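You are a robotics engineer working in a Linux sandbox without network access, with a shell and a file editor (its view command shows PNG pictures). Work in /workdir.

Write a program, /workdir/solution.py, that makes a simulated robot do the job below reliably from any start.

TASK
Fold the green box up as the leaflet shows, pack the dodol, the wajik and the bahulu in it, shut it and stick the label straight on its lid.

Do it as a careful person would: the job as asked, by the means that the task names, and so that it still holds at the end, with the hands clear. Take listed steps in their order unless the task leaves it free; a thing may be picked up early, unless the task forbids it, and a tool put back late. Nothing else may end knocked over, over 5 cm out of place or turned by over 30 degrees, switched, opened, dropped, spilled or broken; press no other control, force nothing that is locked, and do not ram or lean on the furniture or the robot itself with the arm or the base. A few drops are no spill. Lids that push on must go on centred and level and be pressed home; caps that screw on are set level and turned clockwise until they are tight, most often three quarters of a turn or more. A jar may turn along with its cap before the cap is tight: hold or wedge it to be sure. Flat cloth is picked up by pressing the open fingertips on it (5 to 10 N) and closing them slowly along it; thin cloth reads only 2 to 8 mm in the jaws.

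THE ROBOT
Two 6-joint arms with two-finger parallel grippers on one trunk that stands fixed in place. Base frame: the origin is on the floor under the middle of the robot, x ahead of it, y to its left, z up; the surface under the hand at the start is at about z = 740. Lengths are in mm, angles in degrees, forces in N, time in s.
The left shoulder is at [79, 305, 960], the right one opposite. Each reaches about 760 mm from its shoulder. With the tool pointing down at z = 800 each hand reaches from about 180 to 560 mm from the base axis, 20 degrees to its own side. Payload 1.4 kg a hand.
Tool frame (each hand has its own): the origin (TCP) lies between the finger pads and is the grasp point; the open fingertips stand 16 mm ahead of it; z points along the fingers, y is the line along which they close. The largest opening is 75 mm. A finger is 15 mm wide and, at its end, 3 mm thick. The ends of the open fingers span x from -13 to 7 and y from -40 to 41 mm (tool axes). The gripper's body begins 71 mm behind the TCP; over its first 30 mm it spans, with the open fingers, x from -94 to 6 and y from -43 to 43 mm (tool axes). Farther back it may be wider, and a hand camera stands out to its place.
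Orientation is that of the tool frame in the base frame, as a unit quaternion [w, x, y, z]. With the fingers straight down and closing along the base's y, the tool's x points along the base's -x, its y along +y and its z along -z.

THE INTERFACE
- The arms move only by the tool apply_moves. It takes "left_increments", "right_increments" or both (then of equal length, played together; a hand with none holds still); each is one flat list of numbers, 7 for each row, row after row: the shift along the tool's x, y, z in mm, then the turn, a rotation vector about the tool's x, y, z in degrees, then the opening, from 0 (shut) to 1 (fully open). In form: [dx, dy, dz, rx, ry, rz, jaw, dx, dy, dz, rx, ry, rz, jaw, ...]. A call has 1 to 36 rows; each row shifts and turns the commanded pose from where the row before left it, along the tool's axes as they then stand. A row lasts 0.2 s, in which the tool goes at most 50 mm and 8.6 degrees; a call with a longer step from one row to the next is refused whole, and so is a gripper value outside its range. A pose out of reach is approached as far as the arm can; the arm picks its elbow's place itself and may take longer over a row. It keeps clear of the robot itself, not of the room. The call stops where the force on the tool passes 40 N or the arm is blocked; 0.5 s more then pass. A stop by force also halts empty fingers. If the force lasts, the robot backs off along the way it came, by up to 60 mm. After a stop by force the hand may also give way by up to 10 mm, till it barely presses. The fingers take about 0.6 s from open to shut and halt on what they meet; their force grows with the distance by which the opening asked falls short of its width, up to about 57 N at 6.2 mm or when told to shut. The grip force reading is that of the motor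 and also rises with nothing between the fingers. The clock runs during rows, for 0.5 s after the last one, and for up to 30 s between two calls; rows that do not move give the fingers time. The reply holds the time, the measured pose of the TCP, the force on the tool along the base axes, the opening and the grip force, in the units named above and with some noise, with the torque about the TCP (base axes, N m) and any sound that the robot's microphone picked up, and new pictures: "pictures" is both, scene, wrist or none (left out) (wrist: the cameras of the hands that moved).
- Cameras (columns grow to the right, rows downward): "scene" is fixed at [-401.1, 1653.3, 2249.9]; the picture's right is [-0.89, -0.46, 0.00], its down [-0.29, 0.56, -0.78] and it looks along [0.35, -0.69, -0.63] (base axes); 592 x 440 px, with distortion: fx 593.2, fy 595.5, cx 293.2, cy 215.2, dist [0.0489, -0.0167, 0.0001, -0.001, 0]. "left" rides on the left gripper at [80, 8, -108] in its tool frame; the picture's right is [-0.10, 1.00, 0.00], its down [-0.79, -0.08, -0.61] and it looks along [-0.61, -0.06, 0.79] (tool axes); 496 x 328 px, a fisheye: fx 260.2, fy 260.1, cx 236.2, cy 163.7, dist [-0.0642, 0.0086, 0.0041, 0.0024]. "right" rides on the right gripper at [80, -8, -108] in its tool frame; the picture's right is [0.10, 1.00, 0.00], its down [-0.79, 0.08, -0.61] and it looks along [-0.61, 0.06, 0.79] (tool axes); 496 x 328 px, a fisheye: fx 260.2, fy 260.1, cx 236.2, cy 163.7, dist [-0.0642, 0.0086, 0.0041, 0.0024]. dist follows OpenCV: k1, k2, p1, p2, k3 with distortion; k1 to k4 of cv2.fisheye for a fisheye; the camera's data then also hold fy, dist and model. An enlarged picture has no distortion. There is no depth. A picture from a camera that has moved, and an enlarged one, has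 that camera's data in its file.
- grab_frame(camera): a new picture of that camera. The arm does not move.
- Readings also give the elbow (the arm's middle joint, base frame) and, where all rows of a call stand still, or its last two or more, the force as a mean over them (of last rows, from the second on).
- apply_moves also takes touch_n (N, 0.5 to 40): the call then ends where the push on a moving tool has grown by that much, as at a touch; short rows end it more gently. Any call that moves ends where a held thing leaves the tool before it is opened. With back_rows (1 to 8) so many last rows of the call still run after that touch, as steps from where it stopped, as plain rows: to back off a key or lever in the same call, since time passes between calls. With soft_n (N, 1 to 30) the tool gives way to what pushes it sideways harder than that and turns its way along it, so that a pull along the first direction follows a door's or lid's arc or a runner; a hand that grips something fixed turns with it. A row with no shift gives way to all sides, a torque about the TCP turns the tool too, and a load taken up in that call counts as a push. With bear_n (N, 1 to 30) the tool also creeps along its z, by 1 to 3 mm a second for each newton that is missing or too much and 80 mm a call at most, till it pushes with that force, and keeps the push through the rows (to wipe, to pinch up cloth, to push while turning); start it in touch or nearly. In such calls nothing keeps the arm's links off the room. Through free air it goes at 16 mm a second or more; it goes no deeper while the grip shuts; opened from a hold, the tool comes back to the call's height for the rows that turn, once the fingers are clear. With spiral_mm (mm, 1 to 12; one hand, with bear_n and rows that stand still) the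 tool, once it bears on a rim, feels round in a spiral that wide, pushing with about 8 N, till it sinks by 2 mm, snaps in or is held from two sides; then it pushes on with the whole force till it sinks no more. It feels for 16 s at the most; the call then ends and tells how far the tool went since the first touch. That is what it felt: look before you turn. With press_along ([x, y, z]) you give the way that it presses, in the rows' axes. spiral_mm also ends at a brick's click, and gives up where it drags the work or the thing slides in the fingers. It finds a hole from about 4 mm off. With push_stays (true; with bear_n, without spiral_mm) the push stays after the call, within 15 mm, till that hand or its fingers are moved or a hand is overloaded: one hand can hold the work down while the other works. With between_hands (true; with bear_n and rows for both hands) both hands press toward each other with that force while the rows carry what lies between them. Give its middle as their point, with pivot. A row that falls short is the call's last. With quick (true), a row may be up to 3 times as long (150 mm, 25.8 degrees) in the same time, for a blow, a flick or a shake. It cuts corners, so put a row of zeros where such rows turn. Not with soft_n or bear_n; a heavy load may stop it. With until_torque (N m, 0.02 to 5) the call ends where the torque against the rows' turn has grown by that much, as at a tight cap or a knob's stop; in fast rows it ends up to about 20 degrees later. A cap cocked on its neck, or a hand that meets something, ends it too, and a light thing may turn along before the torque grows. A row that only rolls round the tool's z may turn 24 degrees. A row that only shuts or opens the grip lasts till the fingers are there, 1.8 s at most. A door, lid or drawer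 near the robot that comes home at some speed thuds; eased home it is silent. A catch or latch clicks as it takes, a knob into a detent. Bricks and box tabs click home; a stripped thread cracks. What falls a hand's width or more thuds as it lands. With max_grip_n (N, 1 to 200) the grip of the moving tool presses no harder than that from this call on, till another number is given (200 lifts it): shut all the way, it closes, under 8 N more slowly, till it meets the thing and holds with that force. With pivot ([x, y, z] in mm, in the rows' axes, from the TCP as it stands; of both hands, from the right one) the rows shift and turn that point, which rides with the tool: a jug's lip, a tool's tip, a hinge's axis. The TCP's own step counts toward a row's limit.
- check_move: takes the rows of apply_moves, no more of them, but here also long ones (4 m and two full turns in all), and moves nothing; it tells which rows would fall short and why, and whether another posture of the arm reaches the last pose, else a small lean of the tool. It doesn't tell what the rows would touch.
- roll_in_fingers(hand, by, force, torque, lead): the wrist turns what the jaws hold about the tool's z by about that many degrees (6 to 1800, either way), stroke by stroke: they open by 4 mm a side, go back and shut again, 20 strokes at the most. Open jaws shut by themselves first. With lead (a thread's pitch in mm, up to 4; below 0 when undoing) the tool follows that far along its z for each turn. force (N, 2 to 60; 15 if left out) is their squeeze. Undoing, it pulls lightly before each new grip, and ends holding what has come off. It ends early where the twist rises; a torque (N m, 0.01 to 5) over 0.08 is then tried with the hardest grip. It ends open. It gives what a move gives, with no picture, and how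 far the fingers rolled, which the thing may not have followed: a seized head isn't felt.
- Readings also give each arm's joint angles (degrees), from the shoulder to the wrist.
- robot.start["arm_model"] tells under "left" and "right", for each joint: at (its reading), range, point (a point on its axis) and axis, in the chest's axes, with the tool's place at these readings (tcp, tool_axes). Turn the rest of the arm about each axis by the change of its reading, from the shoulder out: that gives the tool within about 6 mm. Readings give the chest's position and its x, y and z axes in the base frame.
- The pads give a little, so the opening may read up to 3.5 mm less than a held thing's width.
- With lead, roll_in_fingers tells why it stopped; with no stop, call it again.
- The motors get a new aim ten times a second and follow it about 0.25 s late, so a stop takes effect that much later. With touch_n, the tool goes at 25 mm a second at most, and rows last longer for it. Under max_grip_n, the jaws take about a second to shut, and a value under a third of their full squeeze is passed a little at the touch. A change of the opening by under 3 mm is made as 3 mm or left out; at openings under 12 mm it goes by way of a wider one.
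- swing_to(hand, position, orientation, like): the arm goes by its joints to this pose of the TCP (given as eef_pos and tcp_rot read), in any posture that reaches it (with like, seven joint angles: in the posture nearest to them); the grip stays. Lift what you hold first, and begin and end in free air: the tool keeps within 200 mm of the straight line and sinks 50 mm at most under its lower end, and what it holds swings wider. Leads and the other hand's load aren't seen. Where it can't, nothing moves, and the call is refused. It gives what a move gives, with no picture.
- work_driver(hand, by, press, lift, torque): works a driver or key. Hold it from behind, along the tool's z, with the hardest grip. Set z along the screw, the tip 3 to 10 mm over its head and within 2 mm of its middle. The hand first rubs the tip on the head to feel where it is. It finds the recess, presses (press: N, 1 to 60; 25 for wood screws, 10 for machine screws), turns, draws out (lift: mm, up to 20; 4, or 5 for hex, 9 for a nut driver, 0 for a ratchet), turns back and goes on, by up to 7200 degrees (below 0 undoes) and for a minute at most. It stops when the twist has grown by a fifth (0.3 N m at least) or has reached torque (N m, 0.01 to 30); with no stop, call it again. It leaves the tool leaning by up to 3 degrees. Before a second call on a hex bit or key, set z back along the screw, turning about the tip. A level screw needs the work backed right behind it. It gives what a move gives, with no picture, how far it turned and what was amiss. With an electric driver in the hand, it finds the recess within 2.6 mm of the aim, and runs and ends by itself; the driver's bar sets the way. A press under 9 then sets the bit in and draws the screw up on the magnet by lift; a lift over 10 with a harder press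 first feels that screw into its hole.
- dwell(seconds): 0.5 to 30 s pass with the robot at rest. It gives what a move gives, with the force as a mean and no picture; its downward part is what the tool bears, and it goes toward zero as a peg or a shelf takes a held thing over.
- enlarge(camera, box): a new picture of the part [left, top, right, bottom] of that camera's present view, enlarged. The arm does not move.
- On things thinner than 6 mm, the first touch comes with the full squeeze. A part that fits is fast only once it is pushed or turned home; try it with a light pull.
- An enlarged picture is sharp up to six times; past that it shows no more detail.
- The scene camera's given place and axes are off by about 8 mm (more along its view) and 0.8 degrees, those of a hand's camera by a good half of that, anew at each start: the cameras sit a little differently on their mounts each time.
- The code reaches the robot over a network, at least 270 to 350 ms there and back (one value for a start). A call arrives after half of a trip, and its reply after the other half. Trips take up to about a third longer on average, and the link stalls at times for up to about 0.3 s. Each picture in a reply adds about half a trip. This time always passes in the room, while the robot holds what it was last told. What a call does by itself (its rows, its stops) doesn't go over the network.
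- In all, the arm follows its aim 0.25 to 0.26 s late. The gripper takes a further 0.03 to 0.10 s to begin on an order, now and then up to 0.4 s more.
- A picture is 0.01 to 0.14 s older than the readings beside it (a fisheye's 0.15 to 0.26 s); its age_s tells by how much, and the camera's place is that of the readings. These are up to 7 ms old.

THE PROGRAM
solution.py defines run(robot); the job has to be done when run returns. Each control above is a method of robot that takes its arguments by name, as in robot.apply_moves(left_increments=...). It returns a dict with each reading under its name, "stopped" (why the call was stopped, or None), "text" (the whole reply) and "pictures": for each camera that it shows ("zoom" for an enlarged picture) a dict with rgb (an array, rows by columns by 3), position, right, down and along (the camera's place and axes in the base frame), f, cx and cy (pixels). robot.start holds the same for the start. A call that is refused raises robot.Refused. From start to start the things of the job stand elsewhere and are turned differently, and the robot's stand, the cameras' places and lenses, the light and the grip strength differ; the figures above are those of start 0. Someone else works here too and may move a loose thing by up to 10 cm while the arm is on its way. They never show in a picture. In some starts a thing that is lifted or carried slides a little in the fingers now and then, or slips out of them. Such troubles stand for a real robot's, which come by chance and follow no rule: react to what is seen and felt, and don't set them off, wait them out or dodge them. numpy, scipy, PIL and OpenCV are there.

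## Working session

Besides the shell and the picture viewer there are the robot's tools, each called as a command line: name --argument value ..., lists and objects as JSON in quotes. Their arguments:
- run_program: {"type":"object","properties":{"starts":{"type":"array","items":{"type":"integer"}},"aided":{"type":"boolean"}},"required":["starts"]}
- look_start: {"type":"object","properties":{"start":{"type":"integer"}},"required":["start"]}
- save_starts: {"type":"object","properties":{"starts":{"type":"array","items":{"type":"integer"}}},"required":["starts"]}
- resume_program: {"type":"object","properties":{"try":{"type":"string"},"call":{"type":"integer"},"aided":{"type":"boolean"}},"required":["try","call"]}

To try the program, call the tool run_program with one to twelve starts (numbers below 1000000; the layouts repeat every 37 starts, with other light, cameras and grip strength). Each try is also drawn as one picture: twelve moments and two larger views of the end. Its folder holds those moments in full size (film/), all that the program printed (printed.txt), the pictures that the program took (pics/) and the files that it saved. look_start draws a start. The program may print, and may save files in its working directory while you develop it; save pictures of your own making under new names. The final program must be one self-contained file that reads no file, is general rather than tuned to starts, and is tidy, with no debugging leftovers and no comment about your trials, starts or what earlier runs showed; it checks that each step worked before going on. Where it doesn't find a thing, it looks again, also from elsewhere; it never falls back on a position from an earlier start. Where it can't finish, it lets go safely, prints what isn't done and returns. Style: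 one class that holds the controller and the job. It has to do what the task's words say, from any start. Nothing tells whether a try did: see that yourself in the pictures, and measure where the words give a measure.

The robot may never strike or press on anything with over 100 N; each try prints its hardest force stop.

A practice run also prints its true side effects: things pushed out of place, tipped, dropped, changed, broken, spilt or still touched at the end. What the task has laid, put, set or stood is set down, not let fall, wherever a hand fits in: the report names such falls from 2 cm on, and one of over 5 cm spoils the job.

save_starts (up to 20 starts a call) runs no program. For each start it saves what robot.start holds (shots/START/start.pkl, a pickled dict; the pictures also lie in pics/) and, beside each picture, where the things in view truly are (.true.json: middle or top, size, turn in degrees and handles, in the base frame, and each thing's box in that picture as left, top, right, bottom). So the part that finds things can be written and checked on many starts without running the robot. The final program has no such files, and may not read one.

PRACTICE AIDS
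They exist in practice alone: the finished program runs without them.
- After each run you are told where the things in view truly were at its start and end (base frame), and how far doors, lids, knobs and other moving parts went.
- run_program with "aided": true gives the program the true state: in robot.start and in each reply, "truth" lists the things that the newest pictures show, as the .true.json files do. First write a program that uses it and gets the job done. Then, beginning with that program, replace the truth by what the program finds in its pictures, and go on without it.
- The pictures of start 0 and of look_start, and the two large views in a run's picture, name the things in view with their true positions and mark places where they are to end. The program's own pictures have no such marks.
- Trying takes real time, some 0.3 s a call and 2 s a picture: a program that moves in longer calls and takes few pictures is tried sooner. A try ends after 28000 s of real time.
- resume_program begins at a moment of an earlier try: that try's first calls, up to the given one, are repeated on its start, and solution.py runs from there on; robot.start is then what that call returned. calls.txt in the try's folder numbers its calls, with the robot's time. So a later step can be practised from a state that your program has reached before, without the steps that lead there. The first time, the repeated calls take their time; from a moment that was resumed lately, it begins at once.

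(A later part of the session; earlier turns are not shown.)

View /workdir/start0/pics/000_scene.png

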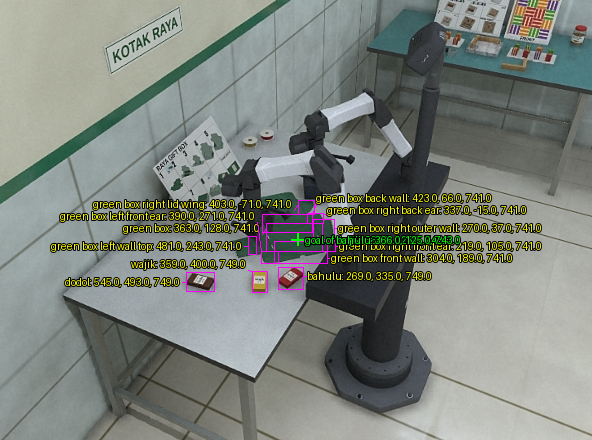

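```bash
cd /workdir && python3 - <<'E'
import re
s=open('src/40_fold.py').read()
s=s.replace('''self.pinch_ways("tuck", (0, 30, -30), (0, 14, -14), angles(*here)["tuck"], 32)''','''self.pinch_ways("tuck", (0, 25, -25), (0, 14, -14, 28, -28), angles(*here)["tuck"], 32)''')
s=s.replace('''lift = through((66, 13), seconds=5) if here[0] < 25 else []''','''lift = through((60, 8), seconds=5) if here[0] < 25 else []''')
s=s.replace('''first=through((max(here[0], 50), -65), (95, -70)), second=through((130, -76)),
                      third=through((150, -80), seconds=22)''','''first=through((max(here[0], 50), -65), (95, -70)), second=through((126, -76)),
                      third=through((145, -80), seconds=22)''')
open('src/40_fold.py','w').write(s)
s=open('maps.py').read()
s=s.replace("[P.back_step(*a) for a in ((0, 0.35), (-10, 0.3), (12, 0.4))]","[P.back_step(*a) for a in ((0, 0.35), (-14, 0.45), (12, 0.25), (21, 0.1))]")
open('maps.py','w').write(s)
E
python3 maps.py back "(0,120)"
```

```text
[(24, 30), (26, 30), (20, 30), (14, 30)]
back y 0  (rows x; columns yaw -180..165 by 15)
   480 |......|......|....rr|ll....
   440 |...r..|..ll..|....r.|..l...
   400 |...rr.|r.ll..|......|......
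   360 |.rr.rr|rlll..|......|......
   320 |...rrr|llll..|......|......
   280 |..rrrr|lllll.|......|......
   240 |...rrr|.llll.|......|......
   200 |...rr.|..lll.|......|......
   0.23s each
back y 120  (rows x; columns yaw -180..165 by 15)
   480 |......|......|......|ll....
   440 |......|......|......|......
   400 |......|l..l..|......|..l...
   360 |....rl|l..l..|......|......
   320 |..r.rr|lllll.|......|......
   280 |..rrrr|rllll.|......|......
   240 |..rrrr|.llll.|......|......
   200 |..r...|..l.l.|......|......
   0.19s each
```

```bash
cd /workdir && python3 maps.py back "(-100,)"; python3 diag.py back "[(300,-100,0),(360,-100,0),(400,-100,0),(340,0,0),(340,-60,30),(400,-60,45)]"; python3 lay.py "range(27)" >/dev/null 2>&1; cat lay.py | head -40; ls v | head -50
```

```text
[(24, 30), (26, 30), (20, 30), (14, 30)]
back y -100  (rows x; columns yaw -180..165 by 15)
   480 |......|......|....rr|r.....
   440 |......|......|....r.|......
   400 |......|r.l...|....r.|......
   360 |..rr..|rlll..|......|......
   320 |..r.rr|rlll..|......|......
   280 |..rrrr|lllll.|......|......
   240 |...rrr|.llll.|......|......
   200 |..rrr.|..l.l.|......|......
   0.22s each
back 26
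   v 4 along [-4.7 -0.  -8.8] x [ 8.8 -0.  -4.7] [('lid', (22, 20)), ('tuck', (39, 1)), ('right wing', (43, 20))]
   v 9 along [ 4.7 -0.  -8.8] x [-8.8 -0.  -4.7] [('lid', (22, 20)), ('tuck', (39, 1)), ('left wing', (40, 20))]
   v 14 along [-4.7 -0.  -8.8] x [ 8.8 -0.  -4.7] [('lid', (22, 20)), ('right wing', (36, 20)), ('tuck', (39, 1))]
   v 19 along [ 4.7 -0.  -8.8] x [-8.8 -0.  -4.7] [('lid', (22, 20)), ('left wing', (27, 20)), ('tuck', (33, 12))]
  place (300, -100, 0)
   left gap ok 24 reach 0 best spare -3 room 0 holders 186 57 apart None
   right gap ok 24 reach 8 best spare 32 room 3 holders 186 3 apart -62.611621657146756
  place (360, -100, 0)
   left gap ok 24 reach 0 best spare -9 room 0 holders 186 59 apart None
   right gap ok 24 reach 5 best spare 37 room 5 holders 186 0 apart None
  place (400, -100, 0)
   left gap ok 24 reach 0 best spare -26 room 0 holders 186 55 apart None
   right gap ok 24 reach 3 best spare 36 room 3 holders 186 4 apart -40.374991036558875
  place (340, 0, 0)
   left gap ok 24 reach 5 best spare 21 room 4 holders 186 39 apart 11.036864362044142
   right gap ok 24 reach 0 best spare -42 room 0 holders 186 15 apart None
  place (340, -60, 30)
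   left gap ok 24 reach 0 best spare -25 room 0 holders 186 55 apart None
   right gap ok 24 reach 8 best spare 48 room 0 holders 186 7 apart None
  place (400, -60, 45)
   left gap ok 24 reach 0 best spare -79 room 0 holders 186 71 apart None
   right gap ok 24 reach 8 best spare 52 room 1 holders 186 1 apart -44.481090103912905
import glob, json, pickle, sys
exec(''.join(open(f).read() for f in sorted(glob.glob('/workdir/src/[0-2]*.py'))))
ims=[]
for n in eval(sys.argv[1]):
    st=pickle.load(open(f'shots/{n}/start.pkl','rb')); P=Packer(SimpleNamespace(start=st)); c=st['pictures']['scene']
    T={t['name']:t for f in glob.glob(f'shots/{n}/pics/*.true.json') for t in json.load(open(f))['things']}
    cell=3.4
    g=np.stack(np.meshgrid(np.arange(950,0,-cell),np.arange(650,-650,-cell),[740.],indexing='ij'),-1)[:,:,0]
    px=project(c,carry(inv(camera_pose(c)),g)).astype(np.float32); im=cv2.remap(c['rgb'],px[...,0],px[...,1],cv2.INTER_LINEAR).copy()
    def poly(p,col): cv2.polylines(im,[np.c_[(650-p[:,1])/cell,(950-p[:,0])/cell].round().astype(np.int32)],True,col,1)
    B=planar(*T['green box']['centre'][:2],T['green box']['yaw'])
    for p in P.panels.values(): poly(carry(B,np.c_[p.outline,0*p.outline[:,0]]),(0,255,0))
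    R=np.array([(-1,-1,0),(1,-1,0),(1,1,0),(-1,1,0)])
    for k in ('dodol','wajik','bahulu','label'):
        if k in T: poly(carry(planar(*T[k]['centre'][:2],T[k]['yaw']),R*np.array(T[k]['size'])/2),(255,0,255))
    if 'label' in T: poly(carry(planar(*T['label']['centre'][:2],T['label']['yaw'])@shift(0,42.5,0),R*60),(255,255,0))
    poly(np.array([(151,600,0),(151,-600,0)]),(255,0,0)); cv2.putText(im,str(n),(4,16),0,.6,(255,255,0),2); ims.append(im)
    print(n,np.round(c['position']),round(c['f']),c['rgb'].shape[:2],[k for k in T if not k.startswith('green')])
while len(ims)%4: ims.append(ims[0]*0)
cv2.imwrite('v/a.png',np.vstack([np.hstack(ims[i:i+4]) for i in range(0,len(ims),4)])[...,::-1])
a.png
b.png
f.png
```

View /workdir/v/a.png

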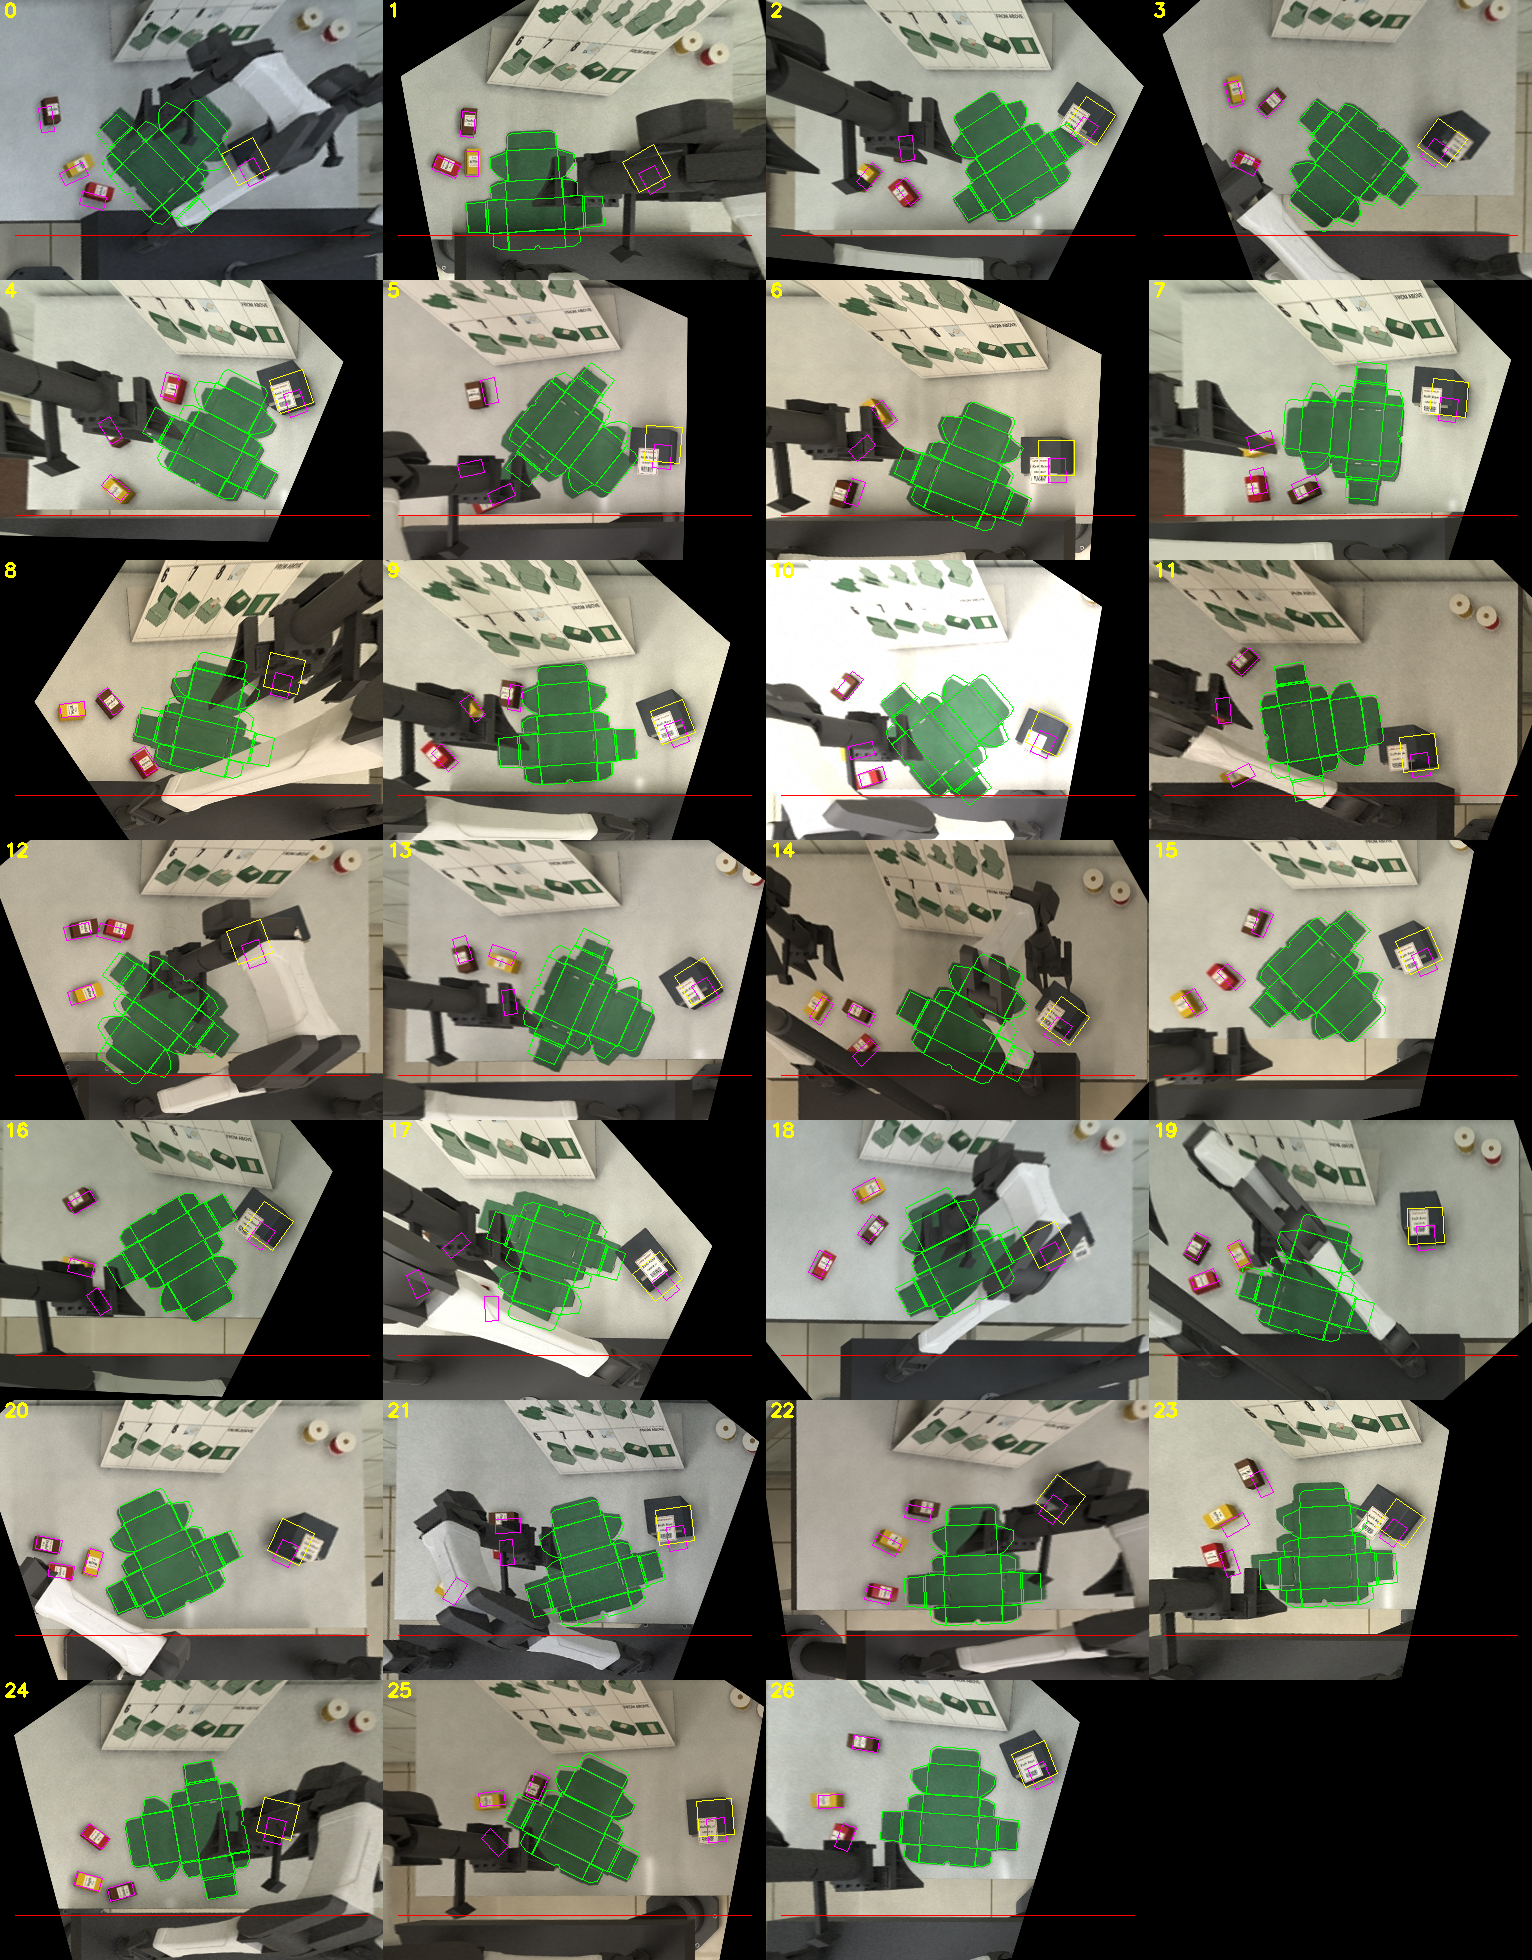

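```bash
cd /workdir && python3 - <<'E'
s=open('src/40_fold.py').read()
s=s.replace("for pitch, follow in ((0, 0.35), (-10, 0.3), (12, 0.4))]","for pitch, follow in ((0, 0.35), (12, 0.25), (-14, 0.45), (21, 0.1))]")
open('src/40_fold.py','w').write(s)
E
./mk.sh x2; cat sim/go.py; (time python3 sim/go.py 9 > /tmp/s9.txt 2>&1) 2> /tmp/t9.txt & (time python3 sim/go.py 26 > /tmp/s26.txt 2>&1) 2>/tmp/t26.txt & sleep 420; cd /workdir; ./sm.sh sim/out/run_start9/out.txt sim/out/run_start26/out.txt | cut -c1-220
```

```text
"""go.py start [checkpoint]: runs solution.py on my stand-in, in sim/out/run_startN"""
import sys, os, time
os.environ['OPENBLAS_NUM_THREADS'] = '1'; sys.path.insert(0, '/workdir/sim'); import sim, pickle, traceback
n = int(sys.argv[1]); src = open('/workdir/solution.py').read()
d = f'/workdir/sim/out/run_start{n}'; os.makedirs(d, exist_ok=True); os.chdir(d); open('prog.py', 'w').write(src); sys.path.insert(0, d)
t = time.time(); import prog
if len(sys.argv) > 2:
    k = int(sys.argv[2]); state, r, calls = pickle.load(open(f'ck{k}.pkl', 'rb')); p = prog.Dev(r); p.__dict__.update({a: b for a, b in state.items() if a not in ('robot', 'panels', 'edges', 'hand', 'fingers', 'radii', 'rim')}); p.robot.n = calls
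else: r = sim.Robot(n)
r.film = True; r.log = prog.OUT
try: prog.experiment(p, k) if len(sys.argv) > 2 else prog.run(r)
except Exception: prog.say(traceback.format_exc())
finally: pickle.dump(r.frames, open('frames.pkl', 'wb')); print(n, 'robot', round(r.d.time), 's; real', round(time.time() - t), 's; calls', r.calls)
# sim/out/run_start9/out.txt

89 lever left inner l [315 35. -86] c41 | li=20(19)
103 fold left inner 115 l [316 34 -86] c48 | lt=33(20) li=22(33)
117 lever right inner r [323 9 -86] c55 | lt=30(20) li=20(33) ri=19(19)
131 fold right inner 115 r [323 10 -86] c62 | lt=30(20) li=21(33) rt=24(19) ri=28(33)
144 slide by left inner l [330 36 -87] to [250 16 -87] c69 | lt=23(20) li=31(33) rt=24(19) ri=28(33)
157 lever tuck r [257 -3 -86] c75 | tuck=19(19) rt=24(19) ri=28(33)
180 fold tuck 155 r [257 -3. -86] c86 !t=194.0 call 87: right near plate 2.2 | tuck=87(90) rt=24(19) ri=28(33)
216 slide by tuck r [262 -8 -86] to [421 23 169] c95 | tuck=87(90) rt=24(19) ri=28(33)
233 lever front l [427 23 169] c103 | front=18(19) ri=28(33)
253 lever left wing r [427 19 169. ] c111 | lw=20(20) ri=28(33)
276 fold left wing 152 r [427. 19 168] c122 | lw=87(88) ri=28(33)
313 lever right wing r [437. 33 169. ] c133 | lw=85(88) rw=19(19)
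329 fold right wing 110 r [437 33 169] c141 | lw=85(88) ri=29(33) rw=51(54)
344 push right wing r [465 30 170. ] c150 | li=29(33) rw=89(89) !SNAG no step can be done with the box where it is !SNAG no step can be done with the box where it is !SNAG no step can be done with the box where it is
# sim/out/run_start26/out.txt
 NONE !t=89.8 call 37: right out of reach 5.6
90 lever left inner l [420 18 -94] c42 | li=20(19)
111 fold left inner 115 l [420 17 -94] c50 | lt=25(19) li=29(35)
124 lever right inner r [431 -1 -94. ] c57 | lt=24(19) li=28(35) ri=20(20)
140 fold right inner 115 r [431 -1. -94. ] c65 | lt=24(19) li=28(35) rt=21(19) ri=33(35)
153 lever front l [385 29 -85] c72 | front=18(19) lt=24(19) li=28(35)
169 slide by left inner l [387 28 -85] to [ 288 142 -101] c79 | lt=24(19) li=31(35)
184 lever tuck l [ 286 125 -100] c85 | tuck=19(19) li=25(35)
204 fold tuck 155 l [ 286 125 -100] c94 | tuck=87(90) li=25(35)
239 slide by tuck l [ 289 128 -101. ] to [354 35. -29. ] c103 | tuck=87(90) li=25(35) ri=32(35)
255 lever left wing l [360 34 -28] c110 | li=31(35) lw=23(19) ri=32(35)
272 fold left wing 152 r [361 33 -29] c119 !STOPPED force !SNAG the arm stopped: force NONE | li=31(35) lw=85(88)
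313 slide by tuck l [376 1 -31] to [396 -5 -7] c132 | tuck=87(90) lt=22(19) li=31(35) lw=85(88)
333 lever right wing l [403 -6 -7] NONE c139 | lt=23(19) li=31(35) lw=85(88) rw=24(19)
351 fold right wing 110 l [403. -4 -7. ] c149 | lt=22(19) li=30(35) lw=85(88) rw=54(57)
366 push right wing l [374 -2 -6] c158 | lt=22(19) li=30(35) lw=85(88) rw=80(83)
404 push right wing l [372 2 -3] c171 | lt=22(19) li=30(35) lw=85(88) rw=91(93)
444 slide by tuck l [370 4 -2] to [403 -15. -10] c181 | tuck=87(90) li=30(35) lw=85(88)
463 slide by tuck l [404 -10. -10. ] to [424 10. -10. ] c189 | tuck=87(90) li=30(35) rw=90(93)
476 back wall l [420 10 -10] c198 NONE NONE NONE NONE | back=-2(2) lid=-7(61) tuck=87(6) lt=22(19) li=31(35) lw=85(89)
582 back wall l [416 3 -11] NONE c226 !t=599.1 call 227: right palm touches front 0.2 NONE NONE NONE | back=86(2) lid=-56(61) tuck=87(6) lt=23(19) li=31(35) lw=85(89)
```

```bash
cd /workdir && cat > maps2.py <<'E'
from maps import *
keys=sys.argv[1].split(','); y=eval(sys.argv[2]); xs=(400,360,320,280,240); yaws=range(-150,-29,15)
cols=[]
for k in keys:
    setA(**J[k][0]); steps=J[k][1]()
    cols.append([k.center(len(yaws))]+[''.join((lambda j:j.hand[0] if j else '.')(next(filter(None,(P.arrange(s,planar(x,y,yaw),3) for s in steps)),None)) for yaw in yaws) for x in xs])
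for i,x in enumerate(('y=%d'%y,)+xs): print(str(x).ljust(6),' '.join(c[i] for c in cols))
E
sed -i "s/^ 'lw38'/ 'fw110':(dict(pre,right_wing=20),lambda:[P.fold_step('right wing',t,0,a) for t in (110,92) for a in (90,72)]),'pw':(dict(pre,right_wing=52),lambda:[P.push_step('right wing',152,14)]),'pt':(dict(pre,tuck=52),lambda:[P.push_step('tuck',152,14)]),'lw38'/" maps.py
(python3 maps2.py li,fi,lw,lw38,fw,fw110,pw,lt,ft,lf,back,ff3,pf,fe,be,raise,roll 0 > /tmp/a.txt &  python3 maps2.py li,fi,lw,lw38,fw,fw110,pw,lt,ft,lf,back,ff3,pf,fe,be,raise,roll 90 > /tmp/b.txt; wait); python3 maps2.py li,fi,lw,lw38,fw,fw110,pw,lt,ft,lf,back,ff3,pf,fe,be,raise,roll -90 > /tmp/c.txt; cat /tmp/a.txt /tmp/b.txt /tmp/c.txt; grep -A14 "=== back wall" sim/out/run_start26/out.txt | head -24 | cut -c1-250; cat /tmp/t9.txt /tmp/s9.txt /tmp/s26.txt
```

```text
y=0        li        fi        lw       lw38       fw      fw110       pw        lt        ft        lf       back      ff3        pf        fe        be      raise      roll  
400    ...rrrr.. lrrlrrrrr ......... r........ .l....rr. rrrrrrrr. rrrrrrrrl rr.....ll rrr...lll rrrr.llll .r..r.ll. rrrrrllll llllllrrr rrrrrrrrr rrrrrrrrr rrrrrrrrr ..rrrrrr.
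360    ...rrrrr. ...rrrrrr ......... rr....... llll.rrrl rrrrrrrrl rrrrrrrrr rr.....ll rrrr.llll rrrrlllll .rrrrllll rrrrrllll .lllrlrr. ...rrrrrr .rrrrrrr. .r.rrrrrr ..r.rrrr.
320    ....rrrrr ....lrrrr r.......l rr......l lllllrrll rrrrrrrll rrrrrrrrl rrr...lll rrrr.llll rrrr.llll rrrrlllll rrrr.llll ..l...r.. ....rrrrr ....rrrr. ....rrrr. .....rrr.
280    ....rrrrr ....rrrrr rr....lll rrrr..lll lllllllll rrrrrrlll rrrrrrrrl rrrrrllll rrrrrllll rr.....ll rrrrlllll lll...rrr ......... .....r... .....rr.. ....rrr.. ......r..
240    .....rrrr ....rrrrr .r....lll .rrrr.lll ..lllllll rrrrrrlll rrrrrr..l rrrrrllll .rrrrlll. ......... .rrr.llll ll.....rr ......... ......... ......... .....rr.. .........
y=90       li        fi        lw       lw38       fw      fw110       pw        lt        ft        lf       back      ff3        pf        fe        be      raise      roll  
400    .lll..r.. llrlllrrr ......... ......... lllllllll rllllllll rrrrrrr.l r......ll rrr...lll rrr.lllll ..r.l...l rrrrrllll llllllrlr rrrrrrrrr rrrrrrrr. rrrrrrrrr .rrrrrrr.
360    ..ll.rr.. .llrrlrrr .......ll .......ll lllllllll rrlllllll rrrrrrrrl rr....lll rrr..llll .rrrlllll ..rrl.l.l rrrrrllll .llrlrrrr ...rrrrrr .rrrrrrr. .rrrrrrr. ..r.rrrr.
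320    ...lllrr. ....lllrr .......ll r......ll lllllllll rrrllllll rrrrrrrrl rr...llll rrrrlllll l.l..llll .rrrlllll rrrr.rrll ..l...... ....rrrrr ..rrrrrr. ..r.rrrr. ...r.rrr.
280    .....rlrl ....rllrr ll....lll lr....lll lllllllll rrlllllll rrrrrrrr. rrr.lllll rrrrlllll ll....lll .rrrrllll lll...rrl ......... .....r... ....rrr.. .....rrr. ......rr.
240    .....rrrl .....rlrr .llllllll .llllllll .llllllll rrrllllll rrrrrrr.. rrrllllll .rrrr.ll. ........l rrrr.llll l......rr ......... ......... ......... .....rr.. .........
y=-90      li        fi        lw       lw38       fw      fw110       pw        lt        ft        lf       back      ff3        pf        fe        be      raise      roll  
400    ..rrrrrr. rrrrrrrrr ......... r........ ....rrrrr rrrrrrrrr rrrrrrrrr rr......l rrr...lll rrrrr.lll .r..rrll. rrrrlllll lllrllrrr rrrrrrrrr r.rrrrrrr rr.rrrrrr .rrrrrrr.
360    ...rrrrrr ..rrrrrrr r........ rrr...... ...rrrrrr rrrrrrrrr rrrrrrrrr rrr....ll rrrr..lll rrrrrlll. r...rll.. rrrrlllll .rrlrrlr. ...rrrrrr ...rrrrr. ..rrrrrr. ....rrrr.
320    ...rrrrrr ..rrrrrrr rr....... rrrrr.... l..rrrrrr rrrrrrrrr rrrrrrrrl rrrr...ll rrrrrllll rrrr..r.r r.rrrlll. rrll.llll ......r.. ....rrrr. ...rrrrrr ...rrrr.. .....rr..
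280    ....rrrrr ...rrrrrr rrrrrrrrl rrrrrrrrl l.rrrrrrl rrrrrrrrl rrrrrrrll rrrrr.lll rrrrrllll rrr.....r rrrrlllll lll...rrr ......... .....r... ....rrr.. ....rrr.. ......r..
240    .....rrrr ....rrrrr .rrrrrrrl .rrrrrrrl ...rrrrrr rrrrrrrll rrrrrr.ll rrrrrrlll .rr.llll. r........ .rrr.llll ll......r ......... ......... ......... .....r... .........
=== back wall by left t=476.9 cost -50 along [ 4.7  0.  -8.8] box [420.6  10.7 -10.6] 
  look left [195] hits 182 0.70 misfit 1 place [420.3  10.7 -10.6]  li=30(35)~8.4 rw=89(93)~1.1 0.2s
[198] pinch x1.00 t=491.4 | l tip[  5.4 221.9  33.1] err[0.7 0.1 1.8] F[0.8 0.8 5. ] w2.5 B423,17,742,-10,0 fw=18.9 liw=34.7 llw=88.4 lwt=19.2 riw=35.2 rlw=92.7 rwt=19.0 tf=90.0
[199] lift x1.00 t=495.2 | l tip[  4.1 118.4 187.6] err[-1.4  6.2  6. ] F[-6.2  8.3 -0.5] w2.0 B420,7,752,-6,8 bw=45.2 fw=18.8 liw=34.7 llw=88.4 low=-0.8 lwt=19.2 l=8.0 rfe=1.1 riw=35.2 rlw=92.7 row=2.2 rwt=18.9 tf=54.7
[201] buckle x1.00 t=504.4 | l tip[  5.4 213.7  43. ] err[0.  3.1 0.3] F[0.8 6.  5.8] w2.7 B421,9,746,-8,3 bw=11.8 fw=18.8 liw=34.7 llw=88.4 low=-0.7 lwt=19.3 l=-16.3 rbe=1.6 rfe=1.2 riw=35.2 rlw=92.7 row=2.7 rwt=19.0 tf=89.9
[202] first x1.00 t=507.2 | l tip[ -4.7 157.7 139.6] err[-10.1  19.1   0.2] F[-6.4 12.4  5.9] w2.6 B418,2,742,-5,1 bw=44.4 fw=18.8 liw=34.7 llw=88.4 low=-0.8 lwt=19.2 l=-7.4 riw=35.2 rlw=92.7 row=0.6 rwt=19.0 tf=66.0
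[203] second x1.24 t=509.2 | l tip[ -0.   80.4 152.9] err[-5.5  5.6 -9.4] F[-7.8 13.8  7.5] w3.1 B418,1,741,-5,0 bw=16.3 fw=18.8 liw=34.7 llw=89.7 lwt=19.2 l=77.3 riw=35.2 rlw=91.3 rwt=19.0 tf=15.6
[204] third x1.27 t=510.6 | l tip[  3.   41.9 145.3] err[ -2.5   7.4 -15.8] F[-6.5 15.4  8. ] w3.9 B418,1,741,-5,0 bw=18.1 fw=18.8 liw=34.7 llw=89.7 lwt=19.2 l=94.8 riw=35.2 rlw=90.2 rwt=19.0 tf=3.1
[207] lean x1.28 t=537.8 | l tip[ 15.   94.9 122.4] err[  9.6 -69.2  66.7] F[-8.   4.1 31.8] w3.7 B422,11,741,-11,0 fw=19.0 liw=34.7 llw=89.9 lwt=19.2 l=111.0 riw=35.2 rlw=90.3 rwt=18.9 tf=-51.6
[209] leave x1.28 t=553.4 | l tip[  6.1 163.4 174.3] err[0.6 1.4 2.2] F[ 0.7  0.8 -3.6] w34.0 B420,10,741,-11,0 bw=2.4 fw=18.9 liw=34.7 llw=88.7 lwt=19.2 l=60.9 riw=35.2 rlw=92.3 rwt=19.0 tf=5.8
  look left [211] NONE 1.1s
  look left [213] NONE 1.3s
  look right [216] NONE 1.4s
  look left [219] NONE 1.3s
  look left [221] hits 247 0.59 misfit 1 place [416.9   3.5 -11.8] NEW back=-2(2)~2.6 lid=-7(61)~2.9 tuck=87(6)~7.0 lt=22(19)~5.3 li=31(35)~5.4 lw=85(89)~2.5 1.4s
--
=== back wall by left t=582.3 cost -50 along [ 4.7 -0.5 -8.8] box [416.9   3.5 -11.8] 
  look left [223] NONE 0.3s
[226] pinch x1.00 t=597.9 | l tip[  4.9 224.5  12.9] err[-0.7  2.4  0.4] F[3.4 1.4 0.4] w0 B436,70,839,-5,58 bw=3.4 fw=19.0 liw=34.8 llw=88.6 lwt=19.3 l=57.8 riw=35.2 rlw=92.4 row=-0.5 rwt=19.0 tf=5.6
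   SIM t=599.1 call 227: right palm touches front 0.2
[227] lift x1.00 t=602.2 | l tip[ 15.   88.3 184.2] err[ 10.1 -27.    4. ] F[-7.7  6.6 -1.4] w0 B433,30,792,-5,28 bw=5.3 fw=19.8 liw=34.8 llw=88.7 low=-0.6 lwt=19.3 l=60.1 riw=35.2 rlw=92.3 row=-0.8 rwt=18.9 tf=5.7
[229] buckle x1.00 t=611.4 | l tip[  2.6 180.1  44.3] err[ -2.3 -32.8   3.3] F[0.9 0.8 5. ] w0 B433,30,792,-5,28 bw=5.4 fw=20.0 liw=34.8 llw=88.7 low=-0.6 lwt=19.3 l=60.1 riw=35.2 rlw=92.3 row=-0.8 rwt=18.9 tf=5.7
[230] first x1.00 t=614.2 | l tip[  0.4  84.7 132. ] err[ -4.4 -56.6  -5.8] F[-5.9  3.3 -0.8] w0 B433,30,792,-5,28 bw=5.4 fw=19.9 liw=34.8 llw=88.7 low=-0.6 lwt=19.3 l=60.1 riw=35.2 rlw=92.3 row=-0.8 rwt=18.9 tf=5.7
[231] second x0.60 t=616.2 | l tip[  1.1  45.5 145.2] err[ -3.8 -32.3 -15.6] F[-8.5  7.4  0.7] w0 B433,30,792,-5,28 bw=5.3 fw=19.9 liw=34.8 llw=88.7 low=-0.6 lwt=19.3 l=60.1 riw=35.2 rlw=92.3 row=-0.8 rwt=18.9 tf=5.7

real	2m5.150s
user	2m3.905s
sys	0m0.336s
9 robot 402 s; real 125 s; calls 169
26 robot 687 s; real 148 s; calls 247
```

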